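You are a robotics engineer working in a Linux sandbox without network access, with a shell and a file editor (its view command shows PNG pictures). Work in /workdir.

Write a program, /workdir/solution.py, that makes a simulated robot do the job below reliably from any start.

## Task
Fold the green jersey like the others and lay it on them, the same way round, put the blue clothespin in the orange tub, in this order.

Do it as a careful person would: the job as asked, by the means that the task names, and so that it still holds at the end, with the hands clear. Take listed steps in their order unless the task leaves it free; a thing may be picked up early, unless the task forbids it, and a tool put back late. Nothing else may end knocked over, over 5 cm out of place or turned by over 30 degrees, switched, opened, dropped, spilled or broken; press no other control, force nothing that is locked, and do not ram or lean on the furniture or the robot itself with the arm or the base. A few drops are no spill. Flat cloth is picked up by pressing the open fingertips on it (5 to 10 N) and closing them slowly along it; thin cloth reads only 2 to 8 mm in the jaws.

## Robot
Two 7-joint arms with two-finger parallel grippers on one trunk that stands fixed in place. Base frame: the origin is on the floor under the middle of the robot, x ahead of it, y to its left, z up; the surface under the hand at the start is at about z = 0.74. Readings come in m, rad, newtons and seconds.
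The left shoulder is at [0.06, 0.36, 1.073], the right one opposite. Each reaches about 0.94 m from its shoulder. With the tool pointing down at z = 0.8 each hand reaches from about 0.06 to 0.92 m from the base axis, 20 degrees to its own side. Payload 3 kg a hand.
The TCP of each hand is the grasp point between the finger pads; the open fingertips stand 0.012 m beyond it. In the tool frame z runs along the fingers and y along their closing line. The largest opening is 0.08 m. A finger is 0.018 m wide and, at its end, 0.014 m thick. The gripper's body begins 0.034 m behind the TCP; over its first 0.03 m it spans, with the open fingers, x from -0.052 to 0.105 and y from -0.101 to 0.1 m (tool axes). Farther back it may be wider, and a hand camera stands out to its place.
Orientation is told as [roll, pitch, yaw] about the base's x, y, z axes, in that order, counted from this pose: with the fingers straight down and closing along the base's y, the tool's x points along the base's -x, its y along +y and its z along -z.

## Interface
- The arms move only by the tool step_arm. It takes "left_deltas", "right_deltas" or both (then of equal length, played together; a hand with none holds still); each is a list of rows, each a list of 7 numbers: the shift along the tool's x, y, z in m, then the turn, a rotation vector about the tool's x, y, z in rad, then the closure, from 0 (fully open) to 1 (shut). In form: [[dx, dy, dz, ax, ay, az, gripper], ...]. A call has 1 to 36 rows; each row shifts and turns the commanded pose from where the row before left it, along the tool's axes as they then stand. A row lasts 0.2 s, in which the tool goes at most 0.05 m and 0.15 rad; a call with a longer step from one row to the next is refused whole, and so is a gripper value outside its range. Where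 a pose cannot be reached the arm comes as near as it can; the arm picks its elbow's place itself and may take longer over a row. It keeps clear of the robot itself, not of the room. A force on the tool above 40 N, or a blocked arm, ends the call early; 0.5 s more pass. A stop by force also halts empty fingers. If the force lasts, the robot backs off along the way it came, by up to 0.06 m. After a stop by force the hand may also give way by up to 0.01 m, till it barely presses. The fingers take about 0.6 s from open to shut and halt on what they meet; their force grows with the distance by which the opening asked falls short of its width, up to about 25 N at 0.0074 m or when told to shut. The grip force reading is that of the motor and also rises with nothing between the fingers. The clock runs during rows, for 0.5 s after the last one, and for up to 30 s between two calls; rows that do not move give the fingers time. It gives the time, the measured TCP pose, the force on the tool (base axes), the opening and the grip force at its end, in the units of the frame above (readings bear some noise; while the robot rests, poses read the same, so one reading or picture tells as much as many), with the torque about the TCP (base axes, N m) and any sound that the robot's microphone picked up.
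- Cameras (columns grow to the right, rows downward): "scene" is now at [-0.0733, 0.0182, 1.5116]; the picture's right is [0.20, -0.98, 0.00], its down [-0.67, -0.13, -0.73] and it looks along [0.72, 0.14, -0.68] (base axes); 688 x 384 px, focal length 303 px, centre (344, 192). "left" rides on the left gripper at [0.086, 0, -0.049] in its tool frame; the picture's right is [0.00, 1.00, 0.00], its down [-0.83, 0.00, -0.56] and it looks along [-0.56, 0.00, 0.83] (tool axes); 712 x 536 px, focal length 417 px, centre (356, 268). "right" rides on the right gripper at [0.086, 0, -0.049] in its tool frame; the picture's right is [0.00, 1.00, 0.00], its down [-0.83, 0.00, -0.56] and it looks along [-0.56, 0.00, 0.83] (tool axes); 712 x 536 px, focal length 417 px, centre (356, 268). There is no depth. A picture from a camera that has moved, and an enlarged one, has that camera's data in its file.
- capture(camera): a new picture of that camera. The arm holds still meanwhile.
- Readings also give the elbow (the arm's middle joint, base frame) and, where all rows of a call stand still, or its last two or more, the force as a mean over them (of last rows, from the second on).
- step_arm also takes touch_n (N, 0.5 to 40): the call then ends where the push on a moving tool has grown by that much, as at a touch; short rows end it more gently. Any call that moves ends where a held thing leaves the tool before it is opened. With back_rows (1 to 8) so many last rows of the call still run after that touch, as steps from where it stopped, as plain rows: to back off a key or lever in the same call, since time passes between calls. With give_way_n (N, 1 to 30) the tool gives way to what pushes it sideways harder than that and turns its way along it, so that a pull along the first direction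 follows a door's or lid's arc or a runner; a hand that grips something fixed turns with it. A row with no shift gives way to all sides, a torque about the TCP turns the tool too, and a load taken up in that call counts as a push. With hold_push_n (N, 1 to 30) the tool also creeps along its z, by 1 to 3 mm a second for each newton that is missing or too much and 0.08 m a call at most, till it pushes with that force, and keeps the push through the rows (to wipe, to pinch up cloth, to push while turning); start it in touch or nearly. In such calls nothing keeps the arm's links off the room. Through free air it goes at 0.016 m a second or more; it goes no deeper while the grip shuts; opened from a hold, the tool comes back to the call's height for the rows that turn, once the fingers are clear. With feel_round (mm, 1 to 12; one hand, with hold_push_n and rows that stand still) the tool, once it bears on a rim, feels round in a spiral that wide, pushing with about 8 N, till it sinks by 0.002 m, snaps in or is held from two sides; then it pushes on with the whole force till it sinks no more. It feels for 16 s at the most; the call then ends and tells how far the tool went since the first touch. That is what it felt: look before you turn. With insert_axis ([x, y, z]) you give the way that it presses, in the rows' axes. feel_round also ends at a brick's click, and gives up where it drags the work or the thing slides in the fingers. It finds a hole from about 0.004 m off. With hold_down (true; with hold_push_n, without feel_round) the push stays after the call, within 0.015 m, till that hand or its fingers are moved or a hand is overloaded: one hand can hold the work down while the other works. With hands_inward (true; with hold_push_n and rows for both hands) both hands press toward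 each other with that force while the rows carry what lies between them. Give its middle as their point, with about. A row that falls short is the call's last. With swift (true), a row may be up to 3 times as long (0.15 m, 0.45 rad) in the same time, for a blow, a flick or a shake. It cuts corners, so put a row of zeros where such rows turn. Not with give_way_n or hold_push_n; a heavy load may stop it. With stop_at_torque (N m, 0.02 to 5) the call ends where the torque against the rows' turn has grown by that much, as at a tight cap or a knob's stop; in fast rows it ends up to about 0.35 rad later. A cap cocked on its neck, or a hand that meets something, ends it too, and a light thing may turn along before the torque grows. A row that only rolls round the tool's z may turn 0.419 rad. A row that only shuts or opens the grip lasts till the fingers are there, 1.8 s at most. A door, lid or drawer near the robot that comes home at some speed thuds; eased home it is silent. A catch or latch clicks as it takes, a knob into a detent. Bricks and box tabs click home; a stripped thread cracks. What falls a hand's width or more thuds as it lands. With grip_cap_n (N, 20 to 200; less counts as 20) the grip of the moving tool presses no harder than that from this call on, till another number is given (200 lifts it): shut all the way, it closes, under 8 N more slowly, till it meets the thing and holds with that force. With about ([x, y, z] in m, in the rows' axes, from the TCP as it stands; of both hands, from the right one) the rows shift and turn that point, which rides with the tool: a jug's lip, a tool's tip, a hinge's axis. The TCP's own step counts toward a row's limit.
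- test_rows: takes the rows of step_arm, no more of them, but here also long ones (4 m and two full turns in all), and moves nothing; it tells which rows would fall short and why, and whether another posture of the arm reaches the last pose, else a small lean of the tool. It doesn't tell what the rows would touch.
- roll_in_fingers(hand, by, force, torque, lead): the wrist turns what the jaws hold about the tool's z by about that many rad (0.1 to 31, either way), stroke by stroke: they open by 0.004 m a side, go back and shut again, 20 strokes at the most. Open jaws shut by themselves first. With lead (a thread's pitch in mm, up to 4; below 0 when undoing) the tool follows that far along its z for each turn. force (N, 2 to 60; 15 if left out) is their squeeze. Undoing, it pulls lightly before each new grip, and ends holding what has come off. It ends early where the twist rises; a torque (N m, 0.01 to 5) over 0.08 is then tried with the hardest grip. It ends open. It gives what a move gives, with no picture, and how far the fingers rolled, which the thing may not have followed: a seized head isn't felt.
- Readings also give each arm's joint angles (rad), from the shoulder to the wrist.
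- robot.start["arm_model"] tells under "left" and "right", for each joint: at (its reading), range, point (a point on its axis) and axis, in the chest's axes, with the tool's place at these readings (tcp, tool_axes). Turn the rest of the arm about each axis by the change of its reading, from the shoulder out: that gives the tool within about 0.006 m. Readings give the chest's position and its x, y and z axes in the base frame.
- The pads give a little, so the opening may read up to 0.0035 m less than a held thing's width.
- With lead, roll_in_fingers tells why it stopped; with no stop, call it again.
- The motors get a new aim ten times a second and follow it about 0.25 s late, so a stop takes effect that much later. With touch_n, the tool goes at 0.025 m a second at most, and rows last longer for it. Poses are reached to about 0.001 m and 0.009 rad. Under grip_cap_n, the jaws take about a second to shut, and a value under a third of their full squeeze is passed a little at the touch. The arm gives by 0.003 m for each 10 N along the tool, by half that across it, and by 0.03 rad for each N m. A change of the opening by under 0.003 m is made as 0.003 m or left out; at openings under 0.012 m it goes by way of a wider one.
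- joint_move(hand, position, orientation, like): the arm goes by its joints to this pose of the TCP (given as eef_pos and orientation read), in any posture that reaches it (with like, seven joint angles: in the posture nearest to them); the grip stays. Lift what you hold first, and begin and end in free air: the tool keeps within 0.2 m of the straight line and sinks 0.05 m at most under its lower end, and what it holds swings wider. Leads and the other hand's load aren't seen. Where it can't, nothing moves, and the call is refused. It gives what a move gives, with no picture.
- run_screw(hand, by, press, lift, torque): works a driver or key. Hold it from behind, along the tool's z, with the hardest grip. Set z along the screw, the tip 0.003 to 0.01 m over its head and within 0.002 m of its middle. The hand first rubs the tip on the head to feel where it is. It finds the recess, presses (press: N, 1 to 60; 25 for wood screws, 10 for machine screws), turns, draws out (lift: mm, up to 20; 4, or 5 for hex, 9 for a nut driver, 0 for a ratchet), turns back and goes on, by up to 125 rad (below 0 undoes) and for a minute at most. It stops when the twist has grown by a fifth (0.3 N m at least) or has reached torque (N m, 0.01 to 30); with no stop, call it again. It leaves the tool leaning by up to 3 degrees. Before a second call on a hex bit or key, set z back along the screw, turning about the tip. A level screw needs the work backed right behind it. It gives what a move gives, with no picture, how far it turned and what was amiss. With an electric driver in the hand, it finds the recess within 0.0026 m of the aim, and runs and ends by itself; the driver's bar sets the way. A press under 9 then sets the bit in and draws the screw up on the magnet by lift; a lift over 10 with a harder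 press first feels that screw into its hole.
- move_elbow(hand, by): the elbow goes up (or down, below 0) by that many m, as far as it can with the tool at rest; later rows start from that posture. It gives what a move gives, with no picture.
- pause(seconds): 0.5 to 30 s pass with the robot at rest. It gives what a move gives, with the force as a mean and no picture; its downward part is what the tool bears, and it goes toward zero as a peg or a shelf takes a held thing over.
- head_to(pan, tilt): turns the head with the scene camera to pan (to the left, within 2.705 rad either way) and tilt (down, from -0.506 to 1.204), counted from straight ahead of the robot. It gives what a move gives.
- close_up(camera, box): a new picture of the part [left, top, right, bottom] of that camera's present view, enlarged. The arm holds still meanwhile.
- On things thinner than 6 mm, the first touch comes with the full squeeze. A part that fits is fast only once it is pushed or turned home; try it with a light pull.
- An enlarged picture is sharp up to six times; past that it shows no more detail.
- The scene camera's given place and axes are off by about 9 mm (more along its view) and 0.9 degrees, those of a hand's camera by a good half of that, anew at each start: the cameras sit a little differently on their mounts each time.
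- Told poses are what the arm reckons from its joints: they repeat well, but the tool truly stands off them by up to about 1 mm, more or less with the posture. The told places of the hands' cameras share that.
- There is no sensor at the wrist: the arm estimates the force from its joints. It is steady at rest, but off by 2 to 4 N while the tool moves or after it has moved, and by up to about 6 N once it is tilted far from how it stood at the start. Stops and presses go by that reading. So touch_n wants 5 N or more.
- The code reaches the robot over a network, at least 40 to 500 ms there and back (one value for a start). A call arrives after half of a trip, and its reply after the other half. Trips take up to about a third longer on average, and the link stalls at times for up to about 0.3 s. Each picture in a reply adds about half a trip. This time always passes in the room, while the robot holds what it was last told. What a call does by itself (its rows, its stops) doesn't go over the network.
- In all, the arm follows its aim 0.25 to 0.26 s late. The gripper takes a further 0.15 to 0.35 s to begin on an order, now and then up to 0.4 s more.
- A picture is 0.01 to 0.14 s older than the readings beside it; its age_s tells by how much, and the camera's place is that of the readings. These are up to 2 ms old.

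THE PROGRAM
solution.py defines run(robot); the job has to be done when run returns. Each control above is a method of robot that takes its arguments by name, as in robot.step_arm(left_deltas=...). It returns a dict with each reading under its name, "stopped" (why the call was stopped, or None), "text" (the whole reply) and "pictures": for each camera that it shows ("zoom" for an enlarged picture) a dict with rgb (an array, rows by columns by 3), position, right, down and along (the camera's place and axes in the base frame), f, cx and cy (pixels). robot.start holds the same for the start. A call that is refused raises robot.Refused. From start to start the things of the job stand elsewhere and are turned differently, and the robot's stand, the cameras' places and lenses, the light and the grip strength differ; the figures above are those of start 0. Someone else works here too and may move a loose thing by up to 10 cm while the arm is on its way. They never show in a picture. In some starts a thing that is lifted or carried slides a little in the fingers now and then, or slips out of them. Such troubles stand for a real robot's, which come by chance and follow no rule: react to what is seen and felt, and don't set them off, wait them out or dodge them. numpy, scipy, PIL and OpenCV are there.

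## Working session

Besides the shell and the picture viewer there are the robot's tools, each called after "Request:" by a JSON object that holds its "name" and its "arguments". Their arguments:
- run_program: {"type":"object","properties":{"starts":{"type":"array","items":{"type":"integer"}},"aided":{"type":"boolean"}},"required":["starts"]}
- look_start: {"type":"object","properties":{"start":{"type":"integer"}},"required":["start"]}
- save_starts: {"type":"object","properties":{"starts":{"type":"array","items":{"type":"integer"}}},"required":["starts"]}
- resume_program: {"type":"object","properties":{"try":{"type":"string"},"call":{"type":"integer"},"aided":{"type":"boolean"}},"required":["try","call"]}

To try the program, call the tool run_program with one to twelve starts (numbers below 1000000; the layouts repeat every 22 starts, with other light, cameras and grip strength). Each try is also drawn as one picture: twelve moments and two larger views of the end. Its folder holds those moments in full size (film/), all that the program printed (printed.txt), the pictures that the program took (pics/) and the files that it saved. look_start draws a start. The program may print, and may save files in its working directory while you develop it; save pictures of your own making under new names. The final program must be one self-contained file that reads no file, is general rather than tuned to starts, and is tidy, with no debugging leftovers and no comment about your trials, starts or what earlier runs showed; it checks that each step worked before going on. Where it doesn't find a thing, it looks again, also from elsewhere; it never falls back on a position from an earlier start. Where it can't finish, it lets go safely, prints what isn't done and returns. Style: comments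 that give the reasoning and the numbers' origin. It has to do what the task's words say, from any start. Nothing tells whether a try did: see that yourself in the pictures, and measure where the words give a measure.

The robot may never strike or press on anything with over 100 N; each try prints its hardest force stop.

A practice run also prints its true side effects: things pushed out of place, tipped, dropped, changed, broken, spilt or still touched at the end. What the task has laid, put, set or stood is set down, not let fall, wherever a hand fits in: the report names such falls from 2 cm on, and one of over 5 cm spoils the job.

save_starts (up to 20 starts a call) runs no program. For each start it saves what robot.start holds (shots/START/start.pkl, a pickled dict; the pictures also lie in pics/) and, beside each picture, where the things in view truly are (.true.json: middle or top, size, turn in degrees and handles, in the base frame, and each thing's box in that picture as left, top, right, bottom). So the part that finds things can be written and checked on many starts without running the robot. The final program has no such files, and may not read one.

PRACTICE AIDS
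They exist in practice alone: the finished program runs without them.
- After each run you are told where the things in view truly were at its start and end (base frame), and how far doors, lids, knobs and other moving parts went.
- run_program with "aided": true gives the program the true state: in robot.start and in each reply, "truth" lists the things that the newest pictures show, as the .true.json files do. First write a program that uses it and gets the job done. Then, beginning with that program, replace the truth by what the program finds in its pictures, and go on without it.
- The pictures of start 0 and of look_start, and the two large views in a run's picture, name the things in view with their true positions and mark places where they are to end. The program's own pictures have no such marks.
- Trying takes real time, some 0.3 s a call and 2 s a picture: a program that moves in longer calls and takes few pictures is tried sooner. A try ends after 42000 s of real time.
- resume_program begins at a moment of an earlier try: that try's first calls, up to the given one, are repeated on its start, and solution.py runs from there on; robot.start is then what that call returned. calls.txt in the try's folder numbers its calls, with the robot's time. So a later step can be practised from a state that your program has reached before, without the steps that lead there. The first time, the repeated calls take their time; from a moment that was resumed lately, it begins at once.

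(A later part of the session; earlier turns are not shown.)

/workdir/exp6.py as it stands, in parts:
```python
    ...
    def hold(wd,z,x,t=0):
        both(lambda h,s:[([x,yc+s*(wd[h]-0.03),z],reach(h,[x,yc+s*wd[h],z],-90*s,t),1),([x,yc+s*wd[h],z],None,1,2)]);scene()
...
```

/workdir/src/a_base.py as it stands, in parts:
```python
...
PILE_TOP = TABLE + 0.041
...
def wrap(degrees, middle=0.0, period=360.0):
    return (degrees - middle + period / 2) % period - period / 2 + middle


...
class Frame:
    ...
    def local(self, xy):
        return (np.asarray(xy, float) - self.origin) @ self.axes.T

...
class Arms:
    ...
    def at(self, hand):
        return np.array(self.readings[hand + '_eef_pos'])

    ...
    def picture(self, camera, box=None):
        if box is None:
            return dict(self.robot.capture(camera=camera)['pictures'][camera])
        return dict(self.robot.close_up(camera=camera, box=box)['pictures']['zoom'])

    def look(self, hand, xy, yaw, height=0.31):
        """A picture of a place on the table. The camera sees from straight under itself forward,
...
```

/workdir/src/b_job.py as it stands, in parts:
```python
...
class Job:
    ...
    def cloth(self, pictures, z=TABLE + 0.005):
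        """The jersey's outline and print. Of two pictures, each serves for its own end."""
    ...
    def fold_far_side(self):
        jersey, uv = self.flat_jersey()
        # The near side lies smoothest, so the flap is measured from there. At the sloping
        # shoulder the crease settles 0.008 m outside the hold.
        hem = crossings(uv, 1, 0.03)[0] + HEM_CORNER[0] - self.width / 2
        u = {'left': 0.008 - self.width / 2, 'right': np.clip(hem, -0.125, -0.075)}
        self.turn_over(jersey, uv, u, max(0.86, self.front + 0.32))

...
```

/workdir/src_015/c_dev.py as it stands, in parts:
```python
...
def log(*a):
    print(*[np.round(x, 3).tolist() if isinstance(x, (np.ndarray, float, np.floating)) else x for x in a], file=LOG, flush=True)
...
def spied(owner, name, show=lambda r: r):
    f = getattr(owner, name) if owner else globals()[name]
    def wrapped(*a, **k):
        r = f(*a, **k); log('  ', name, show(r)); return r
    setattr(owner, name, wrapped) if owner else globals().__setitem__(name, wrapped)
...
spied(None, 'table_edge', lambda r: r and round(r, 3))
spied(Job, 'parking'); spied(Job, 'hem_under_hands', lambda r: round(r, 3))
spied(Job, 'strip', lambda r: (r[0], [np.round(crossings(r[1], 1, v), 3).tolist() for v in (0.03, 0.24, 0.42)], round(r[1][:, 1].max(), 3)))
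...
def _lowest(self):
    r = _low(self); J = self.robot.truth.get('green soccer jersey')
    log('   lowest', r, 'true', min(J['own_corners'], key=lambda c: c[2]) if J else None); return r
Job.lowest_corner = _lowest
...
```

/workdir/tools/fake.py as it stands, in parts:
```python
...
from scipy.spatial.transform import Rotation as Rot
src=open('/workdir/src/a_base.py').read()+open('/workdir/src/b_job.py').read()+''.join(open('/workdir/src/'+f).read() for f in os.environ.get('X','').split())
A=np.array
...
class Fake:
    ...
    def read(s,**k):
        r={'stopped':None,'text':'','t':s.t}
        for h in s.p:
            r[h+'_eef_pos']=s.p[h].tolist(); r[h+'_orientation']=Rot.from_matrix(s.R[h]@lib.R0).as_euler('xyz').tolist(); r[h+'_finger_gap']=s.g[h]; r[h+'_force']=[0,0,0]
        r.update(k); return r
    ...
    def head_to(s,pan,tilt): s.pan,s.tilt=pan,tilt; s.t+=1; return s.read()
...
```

```bash
cd /workdir; python3 - <<'E'
import re
p='src/c_dev.py'; s=open(p).read()
s=s.replace("spied(Job, 'hem_under_hands', lambda r: round(r, 3))","spied(Job, 'hem_under_hands', lambda r: np.array(r))")
s=s.replace("log('   lowest', r, 'true'","log('   lowest', r[0], 'breadth', r[1], 'true'")
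open(p,'w').write(s)
p='src/b_job.py'; s=open(p).read()
s=s.replace("""        # The near side lies smoothest, so the flap is measured from there. At the sloping
        # shoulder the crease settles 0.008 m outside the hold.
""","""        # The near side lies smoothest, so the flap is measured from there.
""").replace("'left': 0.008 - self.width / 2,","'left': 0.002 - self.width / 2,")
open(p,'w').write(s)
E
cat > src/g_dev.py <<'E'

# ---- soft checks and extra pictures
_require = require
def require(ok, msg):
    if ('fold' in msg or 'askew' in msg):
        import sys
        loc = sys._getframe(1).f_locals
        if 'flaws' in loc: log('FLAWS', msg, np.array(loc['flaws']))
        if not ok: log('SOFT', msg)
    else: _require(ok, msg)
def snap(self, xy=None):
    xy = (self.arms.at('right')[:2] + self.arms.at('left')[:2]) / 2 if xy is None else xy
    self.robot.head_to(pan=float(np.arctan2(xy[1], xy[0] + 0.07)), tilt=0.68)
    self.arms.picture('scene', [214, 102, 474, 272])
def truth(self, tag):
    log('PILE', tag, self.pile, [(k[7:11], t['centre'], t['yaw'] + 90) for k, t in getattr(self.robot, 'truth', {}).items() if 'folded' in k])
def _hanging(self): snap(self, self.pile.origin)
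Job.hanging = _hanging
_folded = Job.folded
def _fold(self, guess, z):
    r = _folded(self, guess, z); laid = r[0]
    if z > 0.77: log('LAID', self.pile.local(laid.origin), wrap(laid.yaw - self.pile.yaw), laid.size, self.pile.size); truth(self, 'laid'); snap(self, self.pile.origin)
    else: log('BUNDLE', laid, self.pile.size)
    return r
Job.folded = _fold
_back = Job.return_pile
def _ret(self):
    home = self.pile_home; _back(self)
    if home:
        self.cloth([self.arms.look('right', self.pile.origin, 90)], PILE_TOP + 0.012); log('HOME', home); truth(self, 'back')
Job.return_pile = _ret
E
./make.sh c_dev.py g_dev.py; cat tools/fake.py | head -70; cat tools/sum.sh
```

```text
1388 /workdir/solution.py
"""Stand-in robot: perfect kinematics, flat pictures; the jersey's shape is set per stage. usage: fake.py layout..."""
import sys,glob,json,pickle,os,traceback; sys.path.insert(0,'/workdir')
import lib, numpy as np, cv2
from scipy.spatial.transform import Rotation as Rot
src=open('/workdir/src/a_base.py').read()+open('/workdir/src/b_job.py').read()+''.join(open('/workdir/src/'+f).read() for f in os.environ.get('X','').split())
A=np.array
def layout(n,G):
    T={}
    for f in glob.glob(f'/workdir/shots/{n}/pics/*.true.json')+glob.glob(f'/workdir/shots/{n}/*.true.json'):
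        t=json.load(open(f)); t=t if isinstance(t,list) else t.get('things',t)
        for x in t: T[x['name']]=x
    st=pickle.load(open(f'/workdir/shots/{n}/start.pkl','rb'))
    known={3:(.754,-.469,16),8:(.75,-.65,19),10:(.785,-.642,28),11:(.84,-.36,-16),12:(.80,-.632,-2),13:(.843,-.747,-30),14:(.788,-.604,-8),20:(.793,-.696,-14)}
    P=[v for k,v in T.items() if 'folded red' in k]
    if P: pile=(*P[0]['centre'][:2],P[0]['yaw']+90)
    elif n in known: pile=known[n]
    else:
        p=G['find_pile'](st['pictures']['scene']); 
        if p is None:
            o=G['outlines'](G['footprint'](st['pictures']['scene'],'red',0.775))[0]; r=G['rectangle'](o); pile=(*r.origin,G['wrap'](r.yaw,0,90))
        else: pile=(*p.origin,p.yaw)
    return st,T,pile
class Fake:
    class Refused(Exception): pass
    def __init__(s,n,G):
        s.G=G; st,T,pile=layout(n,G); F=G['Frame']; s.start=st
        s.J=A(T['green soccer jersey']['centre'][:2]); s.front=s.J[0]-0.227
        s.pile=F(pile[:2],pile[2],A([.205,.23])); s.tub=F(T['orange tub']['centre'][:2],T['orange tub']['yaw'],A([.1,.125])); s.pin=F(T['blue clothespin']['centre'][:2],T['blue clothespin']['yaw'],A([.018,.076]))
        s.p={h:A(st[h+'_eef_pos']) for h in('left','right')}; s.R={h:lib.rmat(st[h+'_orientation']) for h in s.p}; s.g={h:0.08 for h in s.p}
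        s.kin={h:lib.Kin(st['arm_model'][h]) for h in s.p}; s.q={h:A(st[h+'_joint angles']) for h in s.p}
        s.pan,s.tilt=st['head pan, tilt']; s.held={}; s.t=0; s.hang=False; s.notes=[]; s.green=[s.J+[[-.05,.137],[-.12,0],[-.1,-.11],[.1,-.1],[.11,.04]]]; s.gz=0.75; s.white=[]
    def read(s,**k):
        r={'stopped':None,'text':'','t':s.t}
        for h in s.p:
            r[h+'_eef_pos']=s.p[h].tolist(); r[h+'_orientation']=Rot.from_matrix(s.R[h]@lib.R0).as_euler('xyz').tolist(); r[h+'_finger_gap']=s.g[h]; r[h+'_force']=[0,0,0]
        r.update(k); return r
    def who(s): return '/'.join([f.name for f in traceback.extract_stack() if f.filename=='<string>' and f.name not in('move','run','<lambda>')][-2:])
    def step_arm(s,**k):
        n=0; bad={}
        if 'hold_push_n' in k: s.held['right']=s.pile
        hs=[h for h in s.p if h+'_deltas' in k]; assert len({len(k[h+'_deltas']) for h in hs})==1
        n=len(k[hs[0]+'_deltas']); assert 1<=n<=36
        for i in range(n):
            for h in hs:
                r=A(k[h+'_deltas'][i]); assert np.isfinite(r).all() and np.linalg.norm(r[:3])<=0.05 and np.linalg.norm(r[3:6])<=0.15 and 0<=r[6]<=1,r
                d=s.R[h]@r[:3]; s.p[h]=s.p[h]+d; turn=s.R[h]@lib.rv2m(r[3:6])@s.R[h].T; s.R[h]=Rot.from_matrix(turn@s.R[h]).as_matrix()
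                if h in s.held:
                    o=s.held[h]; new=s.p[h][:2]+(turn@np.r_[o.origin+d[:2]-s.p[h][:2],0])[:2]; o.__init__(new,o.yaw+np.degrees(lib.m2rv(turn)[2]),o.size)
                g=0.08*(1-r[6])
                if g<0.001:
                    if s.g[h]>0.02:
                        for o in(s.pin,s.tub):
                            if o.clearance(s.p[h][:2])<0.004 and s.p[h][2]<0.8: s.held[h]=o; break
                    g=0.015 if s.held.get(h) is s.pin else 0.006
                elif 'hold_push_n' not in k: s.held.pop(h,None)
                s.g[h]=g
                if not os.environ.get('NOIK'):
                    s.q[h],e,er,_=s.kin[h].ik(s.p[h],s.R[h],s.q[h],14)
                    if e>0.008 or er>0.05: s.q[h],e,er,_=s.kin[h].ik(s.p[h],s.R[h],s.q[h],40)
                    if (e>0.008 or er>0.05) and e+er/5>bad.get(h,(0,))[0]: bad[h]=(float(round(e+er/5,3)),float(round(e,3)),float(round(er,2)),s.p[h].round(3).tolist(),s.q[h].round(1).tolist(),np.flatnonzero(np.minimum(s.q[h]-s.kin[h].rng[:,0],s.kin[h].rng[:,1]-s.q[h])<0.01).tolist())
            dd=np.linalg.norm(s.p['left']-s.p['right'])
            if dd<0.16: bad['near']=round(min(dd,bad.get('near',1)),3)
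        if os.environ.get("Q"): s.notes.append(s.who()+str({h:(s.p[h].round(2).tolist(),np.degrees(Rot.from_matrix(s.R[h]@lib.R0).as_euler("xyz")).round().tolist(),s.q[h].round(1).tolist()) for h in hs}))
        if bad: s.notes.append(f'{s.who()} {bad}')
        s.t+=0.2*n+0.9; s.by[s.stage]=s.by.get(s.stage,0)+0.2*n+0.9
        if 'hold_push_n' in k: s.held.pop('right')
        if 'touch_n' in k and 'drag_pile' in s.who(): s.p['right'][2]=0.793; return s.read(stopped='touch')
        return s.read()
    def head_to(s,pan,tilt): s.pan,s.tilt=pan,tilt; s.t+=1; return s.read()
    def cam(s,c):
#!/bin/sh
for d in $(ls -d runs/$1_start* | sort -t t -k3 -n); do s=${d##*start}; echo "== $s L$((s%22)) $(cat $d/printed.txt | head -3 | cut -c1-200)"; grep -h "^PLAN\|SETBACK\|SOFT\|^LAID\|^PILE\|^TUG\|crease \|   hold\|!! [^N]\|out of reach\|Traceback\|Error" $d/log.txt | grep -v "force on the tool changed" | sed 's/F\[[^]]*\]//g; s/q\[[^]]*\]//g; s/ends \[[^]]*\]//; s/front [0-9.]*//' | cut -c1-${2:-230}; done
```

Request:
{"name": "run_program", "arguments": {"starts": [308,309,310,312,314,315,318,319,321,322,324,328], "aided": true}}

```text
start 308: the program ran to its end; ended at 305 s after 117 calls; force stops 0; side effects: soccer pile was pushed out of place; pin tub was pushed out of place; picture: runs/019_start308/film.png
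truly, at the start (base frame, m): green soccer jersey middle [0.737, 0.064, 0.766], its own corners (two of the hem, then the upper outer ends) [[0.693, 0.024, 0.746], [0.702, 0.076, 0.742], [0.757, 0.036, 0.741], [0.686, 0.201, 0.747]], the middle of its top edge [0.761, 0.114, 0.742], 20% lying open; blue clothespin middle [0.827, 0.355, 0.748], turned -49.0 degrees; pin tub top [0.6, 0.336, 0.744], turned -81.0 degrees; folded red soccer jersey middle [0.786, -0.261, 0.771], turned -69.0 degrees; orange tub middle [0.6, 0.336, 0.76], turned -81.0 degrees; yellow clothespin middle [0.623, 0.339, 0.752], turned -85.0 degrees; folded blue soccer jersey middle [0.799, -0.26, 0.75], turned -72.0 degrees
truly, at the end (base frame, m): green soccer jersey middle [0.551, -0.302, 0.804], its own corners (two of the hem, then the upper outer ends) [[0.597, -0.262, 0.807], [0.582, -0.362, 0.821], [0.568, -0.311, 0.786], [0.558, -0.317, 0.806]], the middle of its top edge [0.574, -0.34, 0.831], 16% lying open; blue clothespin middle [0.822, 0.505, 0.748], turned -48.0 degrees; pin tub top [0.589, 0.539, 0.744], turned -80.0 degrees; folded red soccer jersey middle [0.615, -0.287, 0.771], turned -64.0 degrees; orange tub middle [0.589, 0.539, 0.76], turned -80.0 degrees; folded blue soccer jersey middle [0.629, -0.289, 0.75], turned -67.0 degrees; yellow clothespin middle [0.618, 0.544, 0.752], turned -86.0 degrees
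Not done: fold the jersey and lay it on the pile; put the pile back; put the tub back; put the clothespin in the tub (the left hand fell short of its aim).

start 309: the program ran to its end; ended at 248 s after 105 calls; force stops 0; side effects: pin tub was pushed out of place; soccer pile was pushed out of place; picture: runs/019_start309/film.png
truly, at the start (base frame, m): green soccer jersey middle [0.737, 0.064, 0.766], its own corners (two of the hem, then the upper outer ends) [[0.693, 0.024, 0.746], [0.702, 0.076, 0.742], [0.757, 0.036, 0.741], [0.686, 0.201, 0.747]], the middle of its top edge [0.761, 0.114, 0.742], 20% lying open; blue clothespin middle [0.79, 0.365, 0.748], turned -59.0 degrees; pin tub top [0.652, 0.37, 0.744], turned -77.0 degrees; folded red soccer jersey middle [0.697, -0.253, 0.771], turned -92.0 degrees; folded blue soccer jersey middle [0.706, -0.263, 0.75], turned -95.0 degrees; orange tub middle [0.652, 0.37, 0.76], turned -77.0 degrees; yellow clothespin middle [0.674, 0.375, 0.752], turned -81.0 degrees
truly, at the end (base frame, m): green soccer jersey middle [0.57, -0.295, 0.798], its own corners (two of the hem, then the upper outer ends) [[0.67, -0.252, 0.794], [0.647, -0.324, 0.808], [0.61, -0.368, 0.79], [0.595, -0.299, 0.799]], the middle of its top edge [0.642, -0.31, 0.809], 23% lying open; blue clothespin middle [0.796, 0.489, 0.748], turned -60.0 degrees; pin tub top [0.59, 0.52, 0.744], turned -77.0 degrees; folded red soccer jersey middle [0.622, -0.276, 0.771], turned -70.0 degrees; orange tub middle [0.59, 0.52, 0.76], turned -77.0 degrees; yellow clothespin middle [0.613, 0.525, 0.752], turned -81.0 degrees; folded blue soccer jersey middle [0.636, -0.274, 0.75], turned -73.0 degrees
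Not done: fold the jersey and lay it on the pile; put the pile back; put the tub back; put the clothespin in the tub (the left hand fell short of its aim).

start 310: the program ran to its end; ended at 353 s after 140 calls; force stops 0; side effects: none; picture: runs/019_start310/film.png
truly, at the start (base frame, m): green soccer jersey middle [0.737, -0.136, 0.766], its own corners (two of the hem, then the upper outer ends) [[0.693, -0.176, 0.746], [0.702, -0.124, 0.742], [0.757, -0.164, 0.741], [0.686, 0.001, 0.747]], the middle of its top edge [0.761, -0.086, 0.742], 20% lying open; blue clothespin middle [0.818, 0.231, 0.748], turned -79.0 degrees; pin tub top [0.678, 0.254, 0.744], turned -80.0 degrees; orange tub middle [0.678, 0.254, 0.76], turned -80.0 degrees; yellow clothespin middle [0.7, 0.258, 0.752], turned -84.0 degrees; folded red soccer jersey middle [0.774, -0.419, 0.771], turned -111.0 degrees; folded blue soccer jersey middle [0.781, -0.427, 0.75], turned -114.0 degrees
truly, at the end (base frame, m): green soccer jersey middle [0.746, -0.4, 0.792], its own corners (two of the hem, then the upper outer ends) [[0.877, -0.353, 0.798], [0.848, -0.481, 0.788], [0.723, -0.44, 0.788], [0.739, -0.294, 0.795]], the middle of its top edge [0.85, -0.451, 0.793], 30% lying open; blue clothespin middle [0.674, 0.255, 0.752], turned -80.0 degrees; pin tub top [0.682, 0.255, 0.744], turned -79.0 degrees

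start 312: the program ran to its end; ended at 249 s after 104 calls; force stops 0; side effects: pin tub was pushed out of place; soccer pile was pushed out of place; picture: runs/019_start312/film.png
truly, at the start (base frame, m): green soccer jersey middle [0.737, -0.036, 0.766], its own corners (two of the hem, then the upper outer ends) [[0.693, -0.076, 0.746], [0.702, -0.024, 0.742], [0.757, -0.064, 0.741], [0.686, 0.101, 0.747]], the middle of its top edge [0.761, 0.014, 0.742], 20% lying open; blue clothespin middle [0.843, 0.287, 0.748], turned -110.0 degrees; pin tub top [0.668, 0.29, 0.744], turned -75.0 degrees; orange tub middle [0.668, 0.29, 0.76], turned -75.0 degrees; yellow clothespin middle [0.69, 0.296, 0.752], turned -79.0 degrees; folded red soccer jersey middle [0.761, -0.366, 0.771], turned -84.0 degrees; folded blue soccer jersey middle [0.775, -0.369, 0.75], turned -87.0 degrees
truly, at the end (base frame, m): green soccer jersey middle [0.579, 0.036, 0.762], its own corners (two of the hem, then the upper outer ends) [[0.616, -0.039, 0.76], [0.59, -0.077, 0.747], [0.555, 0.03, 0.777], [0.562, 0.031, 0.797]], the middle of its top edge [0.604, -0.028, 0.772], 20% lying open; blue clothespin middle [0.84, 0.385, 0.748], turned -108.0 degrees; pin tub top [0.602, 0.41, 0.744], turned -74.0 degrees; folded red soccer jersey middle [0.627, -0.294, 0.771], turned -66.0 degrees; orange tub middle [0.602, 0.41, 0.76], turned -74.0 degrees; yellow clothespin middle [0.624, 0.417, 0.752], turned -77.0 degrees; folded blue soccer jersey middle [0.641, -0.296, 0.75], turned -68.0 degrees
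Not done: fold the jersey and lay it on the pile; put the pile back; put the tub back; put the clothespin in the tub (the left hand fell short of its aim).

start 314: the program ran to its end; ended at 398 s after 140 calls; force stops 0; side effects: none; picture: runs/019_start314/film.png
truly, at the start (base frame, m): green soccer jersey middle [0.737, -0.236, 0.766], its own corners (two of the hem, then the upper outer ends) [[0.693, -0.276, 0.746], [0.702, -0.224, 0.742], [0.757, -0.264, 0.741], [0.686, -0.099, 0.747]], the middle of its top edge [0.761, -0.186, 0.742], 20% lying open; blue clothespin middle [0.803, 0.177, 0.748], turned -107.0 degrees; pin tub top [0.603, 0.146, 0.744], turned -65.0 degrees; orange tub middle [0.603, 0.146, 0.76], turned -65.0 degrees; yellow clothespin middle [0.624, 0.155, 0.752], turned -69.0 degrees
truly, at the end (base frame, m): green soccer jersey middle [0.731, -0.506, 0.794], its own corners (two of the hem, then the upper outer ends) [[0.833, -0.473, 0.784], [0.812, -0.59, 0.79], [0.673, -0.593, 0.791], [0.79, -0.511, 0.797]], the middle of its top edge [0.834, -0.541, 0.783], 26% lying open; blue clothespin middle [0.583, 0.134, 0.752], turned 114.0 degrees; pin tub top [0.593, 0.142, 0.744], turned -65.0 degrees

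start 315: the program ran to its end; ended at 348 s after 155 calls; force stops 0; side effects: none; picture: runs/019_start315/film.png
truly, at the start (base frame, m): green soccer jersey middle [0.737, -0.136, 0.766], its own corners (two of the hem, then the upper outer ends) [[0.693, -0.176, 0.746], [0.702, -0.124, 0.742], [0.757, -0.164, 0.741], [0.686, 0.001, 0.747]], the middle of its top edge [0.761, -0.086, 0.742], 20% lying open; blue clothespin middle [0.747, 0.258, 0.748], turned -59.0 degrees; pin tub top [0.608, 0.244, 0.744], turned -117.0 degrees; orange tub middle [0.608, 0.244, 0.76], turned -117.0 degrees; yellow clothespin middle [0.629, 0.233, 0.752], turned -121.0 degrees; folded red soccer jersey middle [0.692, -0.508, 0.771], turned -77.0 degrees; folded blue soccer jersey middle [0.705, -0.507, 0.75], turned -80.0 degrees
truly, at the end (base frame, m): green soccer jersey middle [0.69, -0.522, 0.794], its own corners (two of the hem, then the upper outer ends) [[0.774, -0.467, 0.796], [0.797, -0.538, 0.787], [0.687, -0.615, 0.789], [0.724, -0.541, 0.801]], the middle of its top edge [0.809, -0.495, 0.783], 27% lying open; blue clothespin middle [0.608, 0.241, 0.752], turned 63.0 degrees; pin tub top [0.613, 0.241, 0.744], turned -117.0 degrees; folded red soccer jersey middle [0.694, -0.507, 0.771], turned -77.0 degrees

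start 318: the program ran to its end; ended at 299 s after 111 calls; force stops 1, the hardest at 40 N; side effects: soccer pile was pushed out of place; pin tub was pushed out of place; picture: runs/019_start318/film.png
truly, at the start (base frame, m): green soccer jersey middle [0.737, -0.236, 0.766], its own corners (two of the hem, then the upper outer ends) [[0.693, -0.276, 0.746], [0.702, -0.224, 0.742], [0.757, -0.264, 0.741], [0.686, -0.099, 0.747]], the middle of its top edge [0.761, -0.186, 0.742], 20% lying open; blue clothespin middle [0.802, 0.174, 0.748], turned -86.0 degrees; pin tub top [0.663, 0.102, 0.744], turned -93.0 degrees; orange tub middle [0.663, 0.102, 0.76], turned -93.0 degrees; yellow clothespin middle [0.686, 0.101, 0.752], turned -97.0 degrees
truly, at the end (base frame, m): green soccer jersey middle [0.554, -0.389, 0.796], its own corners (two of the hem, then the upper outer ends) [[0.605, -0.36, 0.822], [0.633, -0.42, 0.782], [0.554, -0.458, 0.789], [0.54, -0.323, 0.833]], the middle of its top edge [0.556, -0.373, 0.841], 15% lying open; blue clothespin middle [0.807, 0.331, 0.748], turned -86.0 degrees; pin tub top [0.592, 0.332, 0.744], turned -94.0 degrees; folded red soccer jersey middle [0.614, -0.287, 0.771], turned -65.0 degrees; orange tub middle [0.592, 0.332, 0.76], turned -94.0 degrees; yellow clothespin middle [0.615, 0.33, 0.752], turned -98.0 degrees; folded blue soccer jersey middle [0.627, -0.291, 0.75], turned -67.0 degrees
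Not done: fold the jersey and lay it on the pile; put the pile back; put the tub back; put the clothespin in the tub (the left hand fell short of its aim).

start 319: the program ran to its end; ended at 308 s after 138 calls; force stops 0; side effects: none; picture: runs/019_start319/film.png
truly, at the start (base frame, m): green soccer jersey middle [0.737, -0.036, 0.766], its own corners (two of the hem, then the upper outer ends) [[0.693, -0.076, 0.746], [0.702, -0.024, 0.742], [0.757, -0.064, 0.741], [0.686, 0.101, 0.747]], the middle of its top edge [0.761, 0.014, 0.742], 20% lying open; blue clothespin middle [0.819, 0.251, 0.748], turned -72.0 degrees; pin tub top [0.677, 0.35, 0.744], turned -62.0 degrees; orange tub middle [0.677, 0.35, 0.76], turned -62.0 degrees; yellow clothespin middle [0.697, 0.361, 0.752], turned -66.0 degrees; folded red soccer jersey middle [0.84, -0.361, 0.771], turned -106.0 degrees
truly, at the end (base frame, m): green soccer jersey middle [0.834, -0.36, 0.793], its own corners (two of the hem, then the upper outer ends) [[0.952, -0.334, 0.789], [0.932, -0.431, 0.786], [0.807, -0.413, 0.791], [0.859, -0.27, 0.792]], the middle of its top edge [0.944, -0.384, 0.783], 27% lying open; blue clothespin middle [0.66, 0.339, 0.752], turned -64.0 degrees; pin tub top [0.669, 0.347, 0.744], turned -63.0 degrees; orange tub middle [0.669, 0.347, 0.76], turned -63.0 degrees; yellow clothespin middle [0.695, 0.36, 0.752], turned -67.0 degrees

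start 321: the program ran to its end; ended at 448 s after 184 calls; force stops 0; side effects: none; picture: runs/019_start321/film.png
truly, at the start (base frame, m): green soccer jersey middle [0.737, -0.436, 0.766], its own corners (two of the hem, then the upper outer ends) [[0.693, -0.476, 0.746], [0.702, -0.424, 0.742], [0.757, -0.464, 0.741], [0.686, -0.299, 0.747]], the middle of its top edge [0.761, -0.386, 0.742], 20% lying open; blue clothespin middle [0.722, -0.023, 0.748], turned -95.0 degrees; pin tub top [0.66, -0.169, 0.744], turned -82.0 degrees; orange tub middle [0.66, -0.169, 0.76], turned -82.0 degrees; yellow clothespin middle [0.683, -0.165, 0.752], turned -86.0 degrees
truly, at the end (base frame, m): green soccer jersey middle [0.834, -0.742, 0.792], its own corners (two of the hem, then the upper outer ends) [[0.945, -0.721, 0.783], [0.907, -0.834, 0.788], [0.859, -0.706, 0.798], [0.83, -0.796, 0.792]], the middle of its top edge [0.937, -0.792, 0.783], 27% lying open; blue clothespin middle [0.662, -0.169, 0.752], turned 98.0 degrees; pin tub top [0.669, -0.166, 0.744], turned -81.0 degrees

start 322: the program ran to its end; ended at 116 s after 61 calls; force stops 0; side effects: soccer shirt on the floor; pin tub was pushed out of place; picture: runs/019_start322/film.png
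truly, at the start (base frame, m): green soccer jersey middle [0.787, -0.186, 0.766], its own corners (two of the hem, then the upper outer ends) [[0.743, -0.226, 0.746], [0.752, -0.174, 0.742], [0.807, -0.214, 0.741], [0.736, -0.049, 0.747]], the middle of its top edge [0.811, -0.136, 0.742], 20% lying open; blue clothespin middle [0.828, 0.182, 0.748], turned -117.0 degrees; pin tub top [0.688, 0.09, 0.744], turned -125.0 degrees; orange tub middle [0.688, 0.09, 0.76], turned -125.0 degrees; yellow clothespin middle [0.706, 0.077, 0.752], turned -129.0 degrees
truly, at the end (base frame, m): green soccer jersey middle [0.55, -0.247, 0.032], its own corners (two of the hem, then the upper outer ends) [[0.561, -0.199, 0.013], [0.583, -0.252, 0.066], [0.656, -0.223, 0.003], [0.486, -0.283, 0.003]], the middle of its top edge [0.574, -0.242, 0.004], 14% lying open; blue clothespin middle [0.813, 0.379, 0.748], turned -117.0 degrees; pin tub top [0.662, 0.385, 0.744], turned -125.0 degrees; orange tub middle [0.662, 0.385, 0.76], turned -125.0 degrees; yellow clothespin middle [0.682, 0.371, 0.752], turned -129.0 degrees
Not done: fold the jersey and lay it on the pile; put the pile back; put the tub back; put the clothespin in the tub (the shoulder was not found).

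start 324: the program ran to its end; ended at 282 s after 111 calls; force stops 0; side effects: pin tub was pushed out of place; soccer pile was pushed out of place; picture: runs/019_start324/film.png
truly, at the start (base frame, m): green soccer jersey middle [0.737, -0.136, 0.766], its own corners (two of the hem, then the upper outer ends) [[0.693, -0.176, 0.746], [0.702, -0.124, 0.742], [0.757, -0.164, 0.741], [0.686, 0.001, 0.747]], the middle of its top edge [0.761, -0.086, 0.742], 20% lying open; blue clothespin middle [0.808, 0.142, 0.748], turned -93.0 degrees; pin tub top [0.624, 0.17, 0.744], turned -124.0 degrees; orange tub middle [0.624, 0.17, 0.76], turned -124.0 degrees; yellow clothespin middle [0.643, 0.157, 0.752], turned -128.0 degrees
truly, at the end (base frame, m): green soccer jersey middle [0.637, -0.021, 0.757], its own corners (two of the hem, then the upper outer ends) [[0.649, -0.13, 0.75], [0.593, -0.092, 0.747], [0.629, -0.059, 0.756], [0.741, -0.02, 0.749]], the middle of its top edge [0.632, -0.105, 0.753], 23% lying open; blue clothespin middle [0.815, 0.375, 0.748], turned -91.0 degrees; pin tub top [0.619, 0.415, 0.744], turned -124.0 degrees; folded red soccer jersey middle [0.627, -0.305, 0.771], turned -68.0 degrees; orange tub middle [0.619, 0.415, 0.76], turned -124.0 degrees; yellow clothespin middle [0.643, 0.397, 0.752], turned -128.0 degrees; folded blue soccer jersey middle [0.641, -0.306, 0.75], turned -70.0 degrees
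Not done: fold the jersey and lay it on the pile; put the pile back; put the tub back; put the clothespin in the tub (the cloth could not be pinched up).

start 328: the program ran to its end; ended at 126 s after 67 calls; force stops 0; side effects: soccer shirt on the floor; pin tub was pushed out of place; picture: runs/019_start328/film.png
truly, at the start (base frame, m): green soccer jersey middle [0.787, -0.286, 0.766], its own corners (two of the hem, then the upper outer ends) [[0.743, -0.326, 0.746], [0.752, -0.274, 0.742], [0.807, -0.314, 0.741], [0.736, -0.149, 0.747]], the middle of its top edge [0.811, -0.236, 0.742], 20% lying open; blue clothespin middle [0.799, 0.132, 0.748], turned -46.0 degrees; pin tub top [0.674, 0.028, 0.744], turned -70.0 degrees; orange tub middle [0.674, 0.028, 0.76], turned -70.0 degrees; yellow clothespin middle [0.696, 0.035, 0.752], turned -74.0 degrees
truly, at the end (base frame, m): green soccer jersey middle [0.552, -0.275, 0.027], its own corners (two of the hem, then the upper outer ends) [[0.514, -0.389, 0.004], [0.486, -0.274, 0.075], [0.575, -0.246, 0.016], [0.505, -0.169, 0.003]], the middle of its top edge [0.615, -0.368, 0.004], 17% lying open; blue clothespin middle [0.814, 0.299, 0.748], turned -46.0 degrees; pin tub top [0.652, 0.301, 0.744], turned -70.0 degrees; orange tub middle [0.652, 0.301, 0.76], turned -70.0 degrees; yellow clothespin middle [0.679, 0.311, 0.752], turned -75.0 degrees
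Not done: fold the jersey and lay it on the pile; put the pile back; put the tub back; put the clothespin in the tub (the shoulder was not found).
```

```bash
cd /workdir; tools/sum.sh 019 260; for s in 308 309 310 312 314 315 318 319 321 322 324 328; do echo == $s; grep -h "FLAWS\|BUNDLE\|breadth\|HOME" runs/019_start$s/log.txt | cut -c1-170; done
```

```text
== 308 L0 Not done: fold the jersey and lay it on the pile; put the pile back; put the tub back; put the clothespin in the tub (the left hand fell short of its aim).
#109 take_bundle/pinch   real 77 t 277.4 | l n11 [0.7062, -0.0025, 0.7612]  gap 0.0211  | r n11 [0.5381, 0.0059, 0.762]  gap 0.0211  !! stopped in row 10 (left hand): the held thing left the tool; the commanded pose is now the measured one ['stopped in row 10 
#112 lay_on_pile/through   real 170 t 291.4 | l n28 [0.4874, -0.2314, 0.9989]  gap 0.0106  | r n28 [0.5411, -0.3819, 1.0019]  gap 0.0092  !! None ['left hand out of reach, approached as far as the arm can: row 27 (row 27: the arm would meet the other arm; shor
SETBACK the left hand fell short of its aim
== 309 L1 Not done: fold the jersey and lay it on the pile; put the pile back; put the tub back; put the clothespin in the tub (the left hand fell short of its aim).
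#101 lay_on_pile/through   real 91 t 237.0 | l n18 [0.5388, -0.2108, 0.9211]  gap 0.0081  | r n18 [0.6087, -0.3672, 0.9171]  gap 0.0074  !! None ['left hand out of reach, approached as far as the arm can: row 9 (row 9: the arm would meet the other arm; short b
SETBACK the left hand fell short of its aim
#102 _run_code/let_go   real 104 t 240.5 | l n3 [0.5553, -0.2112, 0.9206]  gap 0.0081  | r n3 [0.608, -0.3677, 0.8932]  gap 0.0073  !! None ['left hand out of reach, approached as far as the arm can: row 2 (row 2: the arm would meet the other arm; short by 0.0
SETBACK the left hand fell short of its aim
== 310 L2 
LAID [0.003, -0.008] -1.965 [0.219, 0.234] [0.202, 0.228]
PILE laid F(0.619,-0.293 21.9 0.202x0.228) [('red ', [0.624, -0.292, 0.771], 22.0), ('blue', [0.688, -0.302, 0.75], 8.0)]
PILE back F(0.771,-0.419 -21.3 0.202x0.228) [('red ', [0.761, -0.385, 0.771], -10.0), ('blue', [0.804, -0.43, 0.75], -24.0)]
== 312 L4 Not done: fold the jersey and lay it on the pile; put the pile back; put the tub back; put the clothespin in the tub (the left hand fell short of its aim).
#100 lay_on_pile/through   real 112 t 238.3 | l n27 [0.7132, 0.0391, 0.9954]  gap 0.0079  | r n27 [0.5665, 0.0461, 0.9952]  gap 0.0084  !! None ['right hand out of reach, approached as far as the arm can: row 12 (row 12: the arm would meet the other arm; short
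SETBACK the left hand fell short of its aim
#101 _run_code/let_go   real 61 t 240.5 | l n5 [0.7156, 0.0413, 0.9813]  gap 0.0079  | r n5 [0.5685, 0.0462, 0.98]  gap 0.0084  !! stopped in row 4 (left hand): the arm was blocked (arm near the other arm); the commanded pose is now the measured one ['left han
SETBACK a move was stopped: stopped in row 4 (left hand): the arm was blocked (arm near the other arm); the commanded pose is now the measured one
== 314 L6 
LAID [-0.016, 0.015] -1.316 [0.211, 0.229] [0.2, 0.223]
PILE laid F(0.622,-0.298 20.6 0.200x0.223) [('red ', [0.63, -0.304, 0.771], 21.0), ('blue', [0.648, -0.307, 0.75], 18.0)]
PILE back F(0.720,-0.511 -10.3 0.200x0.223) [('red ', [0.723, -0.52, 0.771], -8.0), ('blue', [0.733, -0.541, 0.75], -11.0)]
== 315 L7 
LAID [0.01, 0.005] 0.39 [0.203, 0.238] [0.198, 0.223]
PILE laid F(0.616,-0.297 24.9 0.198x0.223) [('red ', [0.616, -0.292, 0.771], 25.0), ('blue', [0.629, -0.296, 0.75], 22.0)]
PILE back F(0.691,-0.513 12.9 0.198x0.223) [('red ', [0.694, -0.507, 0.771], 13.0), ('blue', [0.708, -0.507, 0.75], 11.0)]
== 318 L10 Not done: fold the jersey and lay it on the pile; put the pile back; put the tub back; put the clothespin in the tub (the left hand fell short of its aim).
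#96 fetch_pile/drag_pile   real 6 t 253.6 | r n10 [0.6266, -0.3062, 0.7909]  gap 0.08  !! stopped in row 10 (right hand): the force on the tool passed its limit at 40 N (the readings are from after the stop); the commanded pose is now the measured one ['stops 
#104 lay_on_pile/through   real 170 t 284.8 | l n27 [0.4838, -0.2651, 1.0051]  gap 0.0069  | r n27 [0.5389, -0.4097, 1.0072]  gap 0.0073  !! None ['left hand out of reach, approached as far as the arm can: row 27 (row 27: the arm would meet the other arm; shor
#107 lay_on_pile/through   real 37 t 288.6 | l n18 [0.4752, -0.2751, 0.9881]  gap 0.0069  | r n18 [0.5377, -0.4134, 0.9836]  gap 0.0073  !! None ['left hand out of reach, approached as far as the arm can: row 3 (row 3: the arm would meet the other arm; short b
SETBACK the left hand fell short of its aim
#108 _run_code/let_go   real 40 t 290.1 | l n5 [0.5406, -0.2722, 0.9948]  gap 0.0069  | r n5 [0.5642, -0.4133, 0.9938]  gap 0.0073  !! None ['left hand out of reach, approached as far as the arm can: row 2 (row 2: the arm is stretched; short by 0.024 m and 0.0
SETBACK the left hand fell short of its aim
#109 let_go/release   real 37 t 291.9 | l n3 [0.5393, -0.2714, 1.005]  gap 0.0449  !! None ['left hand out of reach, approached as far as the arm can: row 2 (row 2: the arm is stretched; short by 0.02 m and 0.0 rad)', 'stops so far: 1, the hardest at 40 N']
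SETBACK the left hand fell short of its aim
== 319 L11 
LAID [0.0, 0.006] 3.364 [0.224, 0.236] [0.203, 0.228]
PILE laid F(0.617,-0.284 21.4 0.203x0.228) [('red ', [0.62, -0.28, 0.771], 21.0), ('blue', [0.634, -0.279, 0.75], 18.0)]
PILE back F(0.837,-0.365 -16.4 0.203x0.228) [('red ', [0.836, -0.358, 0.771], -15.0), ('blue', [0.845, -0.371, 0.75], -18.0)]
== 321 L13 
#29 clear_table/carry   real 5 t 64.7 | r n30 [0.6897, -0.1555, 0.8519]  gap 0.0  !! stopped in row 8 (right hand): the held thing left the tool; the commanded pose is now the measured one ['stopped in row 8 (right hand): the held thing left the tool; the comm
SETBACK a move was stopped: stopped in row 8 (right hand): the held thing left the tool; the commanded pose is now the measured one
#39 clear_table/carry   real 10 t 80.8 | r n27 [0.6466, -0.3058, 0.8514]  gap 0.0  !! stopped in row 11 (right hand): the held thing left the tool; the commanded pose is now the measured one ['heard: thud', 'stopped in row 11 (right hand): the held thing left 
SETBACK a move was stopped: stopped in row 11 (right hand): the held thing left the tool; the commanded pose is now the measured one
#144 lay_on_pile/through   real 162 t 348.4 | l n27 [0.4896, -0.2468, 0.9903]  gap 0.0075  | r n27 [0.5512, -0.4048, 0.9946]  gap 0.0077  !! None ['left hand out of reach, approached as far as the arm can: row 27 (row 27: the arm would meet the other arm; shor
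LAID [0.013, 0.008] -0.364 [0.216, 0.235] [0.2, 0.224]
PILE laid F(0.618,-0.290 23.9 0.200x0.224) [('red ', [0.617, -0.287, 0.771], 24.0), ('blue', [0.63, -0.288, 0.75], 21.0)]
PILE back F(0.835,-0.750 -29.3 0.200x0.224) [('red ', [0.84, -0.727, 0.771], -21.0), ('blue', [0.847, -0.735, 0.75], -23.0)]
== 322 L14 Not done: fold the jersey and lay it on the pile; put the pile back; put the tub back; put the clothespin in the tub (the shoulder was not found).
SETBACK the shoulder was not found
== 324 L16 Not done: fold the jersey and lay it on the pile; put the pile back; put the tub back; put the clothespin in the tub (the cloth could not be pinched up).
#99 take_bundle/pinch   real 91 t 240.6 | l n11 [0.7154, -0.0578, 0.7621]  gap 0.0205  | r n11 [0.5579, -0.055, 0.7627]  gap 0.0203  !! stopped in row 10 (right hand): the held thing left the tool; the commanded pose is now the measured one ['stopped in row 10
#101 take_bundle/pinch   real 139 t 247.9 | l n8 [0.7127, -0.0535, 0.763]  gap 0.0237  | r n8 [0.5615, -0.0502, 0.7627]  gap 0.0221  !! stopped in row 7 (right hand): the held thing left the tool; the commanded pose is now the measured one ['stopped in row 7 (
#103 take_bundle/pinch   real 128 t 259.6 | l n8 [0.7081, -0.0508, 0.7633]  gap 0.0276  | r n8 [0.5652, -0.0464, 0.7626]  gap 0.025  !! stopped in row 7 (left hand): the held thing left the tool; the commanded pose is now the measured one ['stopped in row 7 (l
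SETBACK the cloth could not be pinched up
#107 _run_code/let_go   real 25 t 270.9 | r n5 [0.5708, -0.0434, 0.7714]  gap 0.0101  !! None ['right hand out of reach, approached as far as the arm can: row 3 (row 3: the arm would meet the other arm; short by 0.0 m and 0.14 rad)']
== 328 L20 Not done: fold the jersey and lay it on the pile; put the pile back; put the tub back; put the clothespin in the tub (the shoulder was not found).
SETBACK the shoulder was not found
== 308
   lowest [0.629, 0.025, 0.935] breadth 0.04 true [0.633, 0.023, 0.934]
   lowest [0.625, 0.025, 0.939] breadth 0.043 true [0.633, 0.022, 0.934]
FLAWS the first side fold is crooked [-0.024, 0.011, -0.008]
FLAWS the second side fold is crooked [0.004, 0.006, -0.002, -0.028, 0.009]
BUNDLE F(0.632,0.088 -97.5 0.213x0.243) [0.201, 0.225]
== 309
   lowest [0.617, 0.019, 0.938] breadth 0.037 true [0.634, 0.012, 0.934]
   lowest [0.627, 0.026, 0.942] breadth 0.044 true [0.633, 0.019, 0.935]
FLAWS the first side fold is crooked [0.002, 0.008, -0.016]
FLAWS the second side fold is crooked [0.016, -0.004, 0.0, -0.012, 0.006]
BUNDLE F(0.632,0.112 -93.9 0.221x0.243) [0.204, 0.231]
== 310
   lowest [0.635, 0.005, 0.956] breadth 0.031 true [0.639, 0.009, 0.951]
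   lowest [0.63, 0.003, 0.96] breadth 0.043 true [0.64, 0.005, 0.951]
FLAWS the first side fold is crooked [-0.006, 0.008, -0.004]
FLAWS the second side fold is crooked [0.01, -0.004, -0.004, -0.012, 0.012]
BUNDLE F(0.611,0.022 -86.6 0.215x0.242) [0.202, 0.229]
HOME F(0.771,-0.419 -21.3 0.202x0.229)
== 312
   lowest [0.638, 0.007, 0.948] breadth 0.037 true [0.64, 0.002, 0.943]
   lowest [0.64, 0.016, 0.95] breadth 0.039 true [0.638, 0.012, 0.944]
FLAWS the first side fold is crooked [0.01, 0.006, 0.003]
FLAWS the second side fold is crooked [-0.007, -0.001, 0.001, 0.006, 0.005]
BUNDLE F(0.644,0.043 -90.0 0.204x0.234) [0.195, 0.221]
== 314
   lowest [0.631, 0.008, 0.964] breadth 0.035 true [0.641, 0.006, 0.951]
   lowest [0.638, 0.012, 0.961] breadth 0.041 true [0.643, 0.009, 0.952]
FLAWS the first side fold is crooked [-0.014, 0.006, -0.001]
FLAWS the second side fold is crooked [0.012, 0.004, 0.002, -0.01, 0.004]
BUNDLE F(0.640,0.035 -88.0 0.210x0.225) [0.2, 0.225]
HOME F(0.720,-0.511 -10.3 0.200x0.225)
== 315
   lowest [0.646, 0.009, 0.953] breadth 0.031 true [0.639, 0.013, 0.951]
   lowest [0.638, 0.005, 0.957] breadth 0.043 true [0.643, 0.008, 0.951]
   lowest [0.593, 0.02, 0.957] breadth 0.035 true [0.634, 0.028, 0.949]
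   lowest [0.615, 0.006, 0.948] breadth 0.031 true [0.631, 0.011, 0.948]
FLAWS the first side fold is crooked [-0.01, 0.015, 0.01]
FLAWS the second side fold is crooked [0.004, -0.006, -0.004, -0.006, 0.013]
BUNDLE F(0.650,0.024 -90.7 0.202x0.233) [0.198, 0.222]
HOME F(0.691,-0.513 12.9 0.198x0.223)
== 318
   lowest [0.645, 0.005, 0.951] breadth 0.033 true [0.648, 0.01, 0.952]
   lowest [0.649, 0.005, 0.953] breadth 0.042 true [0.649, 0.01, 0.952]
FLAWS the first side fold is crooked [0.0, 0.013, 0.001]
FLAWS the second side fold is crooked [-0.002, -0.004, 0.0, -0.002, 0.016]
BUNDLE F(0.632,0.031 -90.7 0.197x0.242) [0.198, 0.224]
== 319
   lowest [0.67, 0.002, 0.954] breadth 0.039 true [0.668, 0.012, 0.954]
   lowest [0.664, 0.002, 0.96] breadth 0.089 true [0.671, 0.011, 0.954]
FLAWS the first side fold is crooked [0.002, 0.016, -0.013]
FLAWS the second side fold is crooked [0.011, 0.001, -0.001, 0.002, 0.016]
BUNDLE F(0.618,0.030 -88.1 0.213x0.245) [0.203, 0.229]
HOME F(0.837,-0.365 -16.4 0.203x0.229)
== 321
   lowest [0.638, 0.025, 0.948] breadth 0.034 true [0.641, 0.031, 0.944]
   lowest [0.641, 0.021, 0.947] breadth 0.031 true [0.639, 0.026, 0.945]
   lowest [0.635, 0.02, 0.945] breadth 0.028 true [0.628, 0.027, 0.941]
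   lowest [0.634, 0.025, 0.944] breadth 0.027 true [0.629, 0.032, 0.941]
   lowest [0.631, 0.014, 0.943] breadth 0.028 true [0.63, 0.021, 0.941]
   lowest [0.634, 0.021, 0.944] breadth 0.027 true [0.63, 0.03, 0.941]
FLAWS the first side fold is crooked [-0.01, 0.011, 0.015]
FLAWS the second side fold is crooked [0.011, -0.007, -0.007, -0.012, 0.014]
BUNDLE F(0.607,0.039 -88.0 0.208x0.230) [0.201, 0.224]
HOME F(0.835,-0.750 -29.3 0.201x0.224)
== 322
   lowest [0.663, -0.001, 0.943] breadth 0.037 true [0.654, 0.002, 0.941]
   lowest [0.656, -0.007, 0.943] breadth 0.038 true [0.658, -0.003, 0.941]
== 324
   lowest [0.647, -0.013, 0.965] breadth 0.037 true [0.639, -0.019, 0.957]
   lowest [0.646, -0.005, 0.964] breadth 0.041 true [0.638, -0.01, 0.956]
FLAWS the first side fold is crooked [0.012, 0.003, 0.007]
FLAWS the second side fold is crooked [-0.008, 0.0, 0.007, 0.018, 0.003]
BUNDLE F(0.633,0.031 -88.7 0.204x0.235) [0.2, 0.223]
== 328
   lowest [0.631, 0.013, 0.959] breadth 0.049 true [0.645, 0.012, 0.956]
   lowest [0.627, 0.024, 0.946] breadth 0.046 true [0.637, 0.018, 0.945]
   lowest [0.628, 0.025, 0.947] breadth 0.047 true [0.637, 0.018, 0.945]
```

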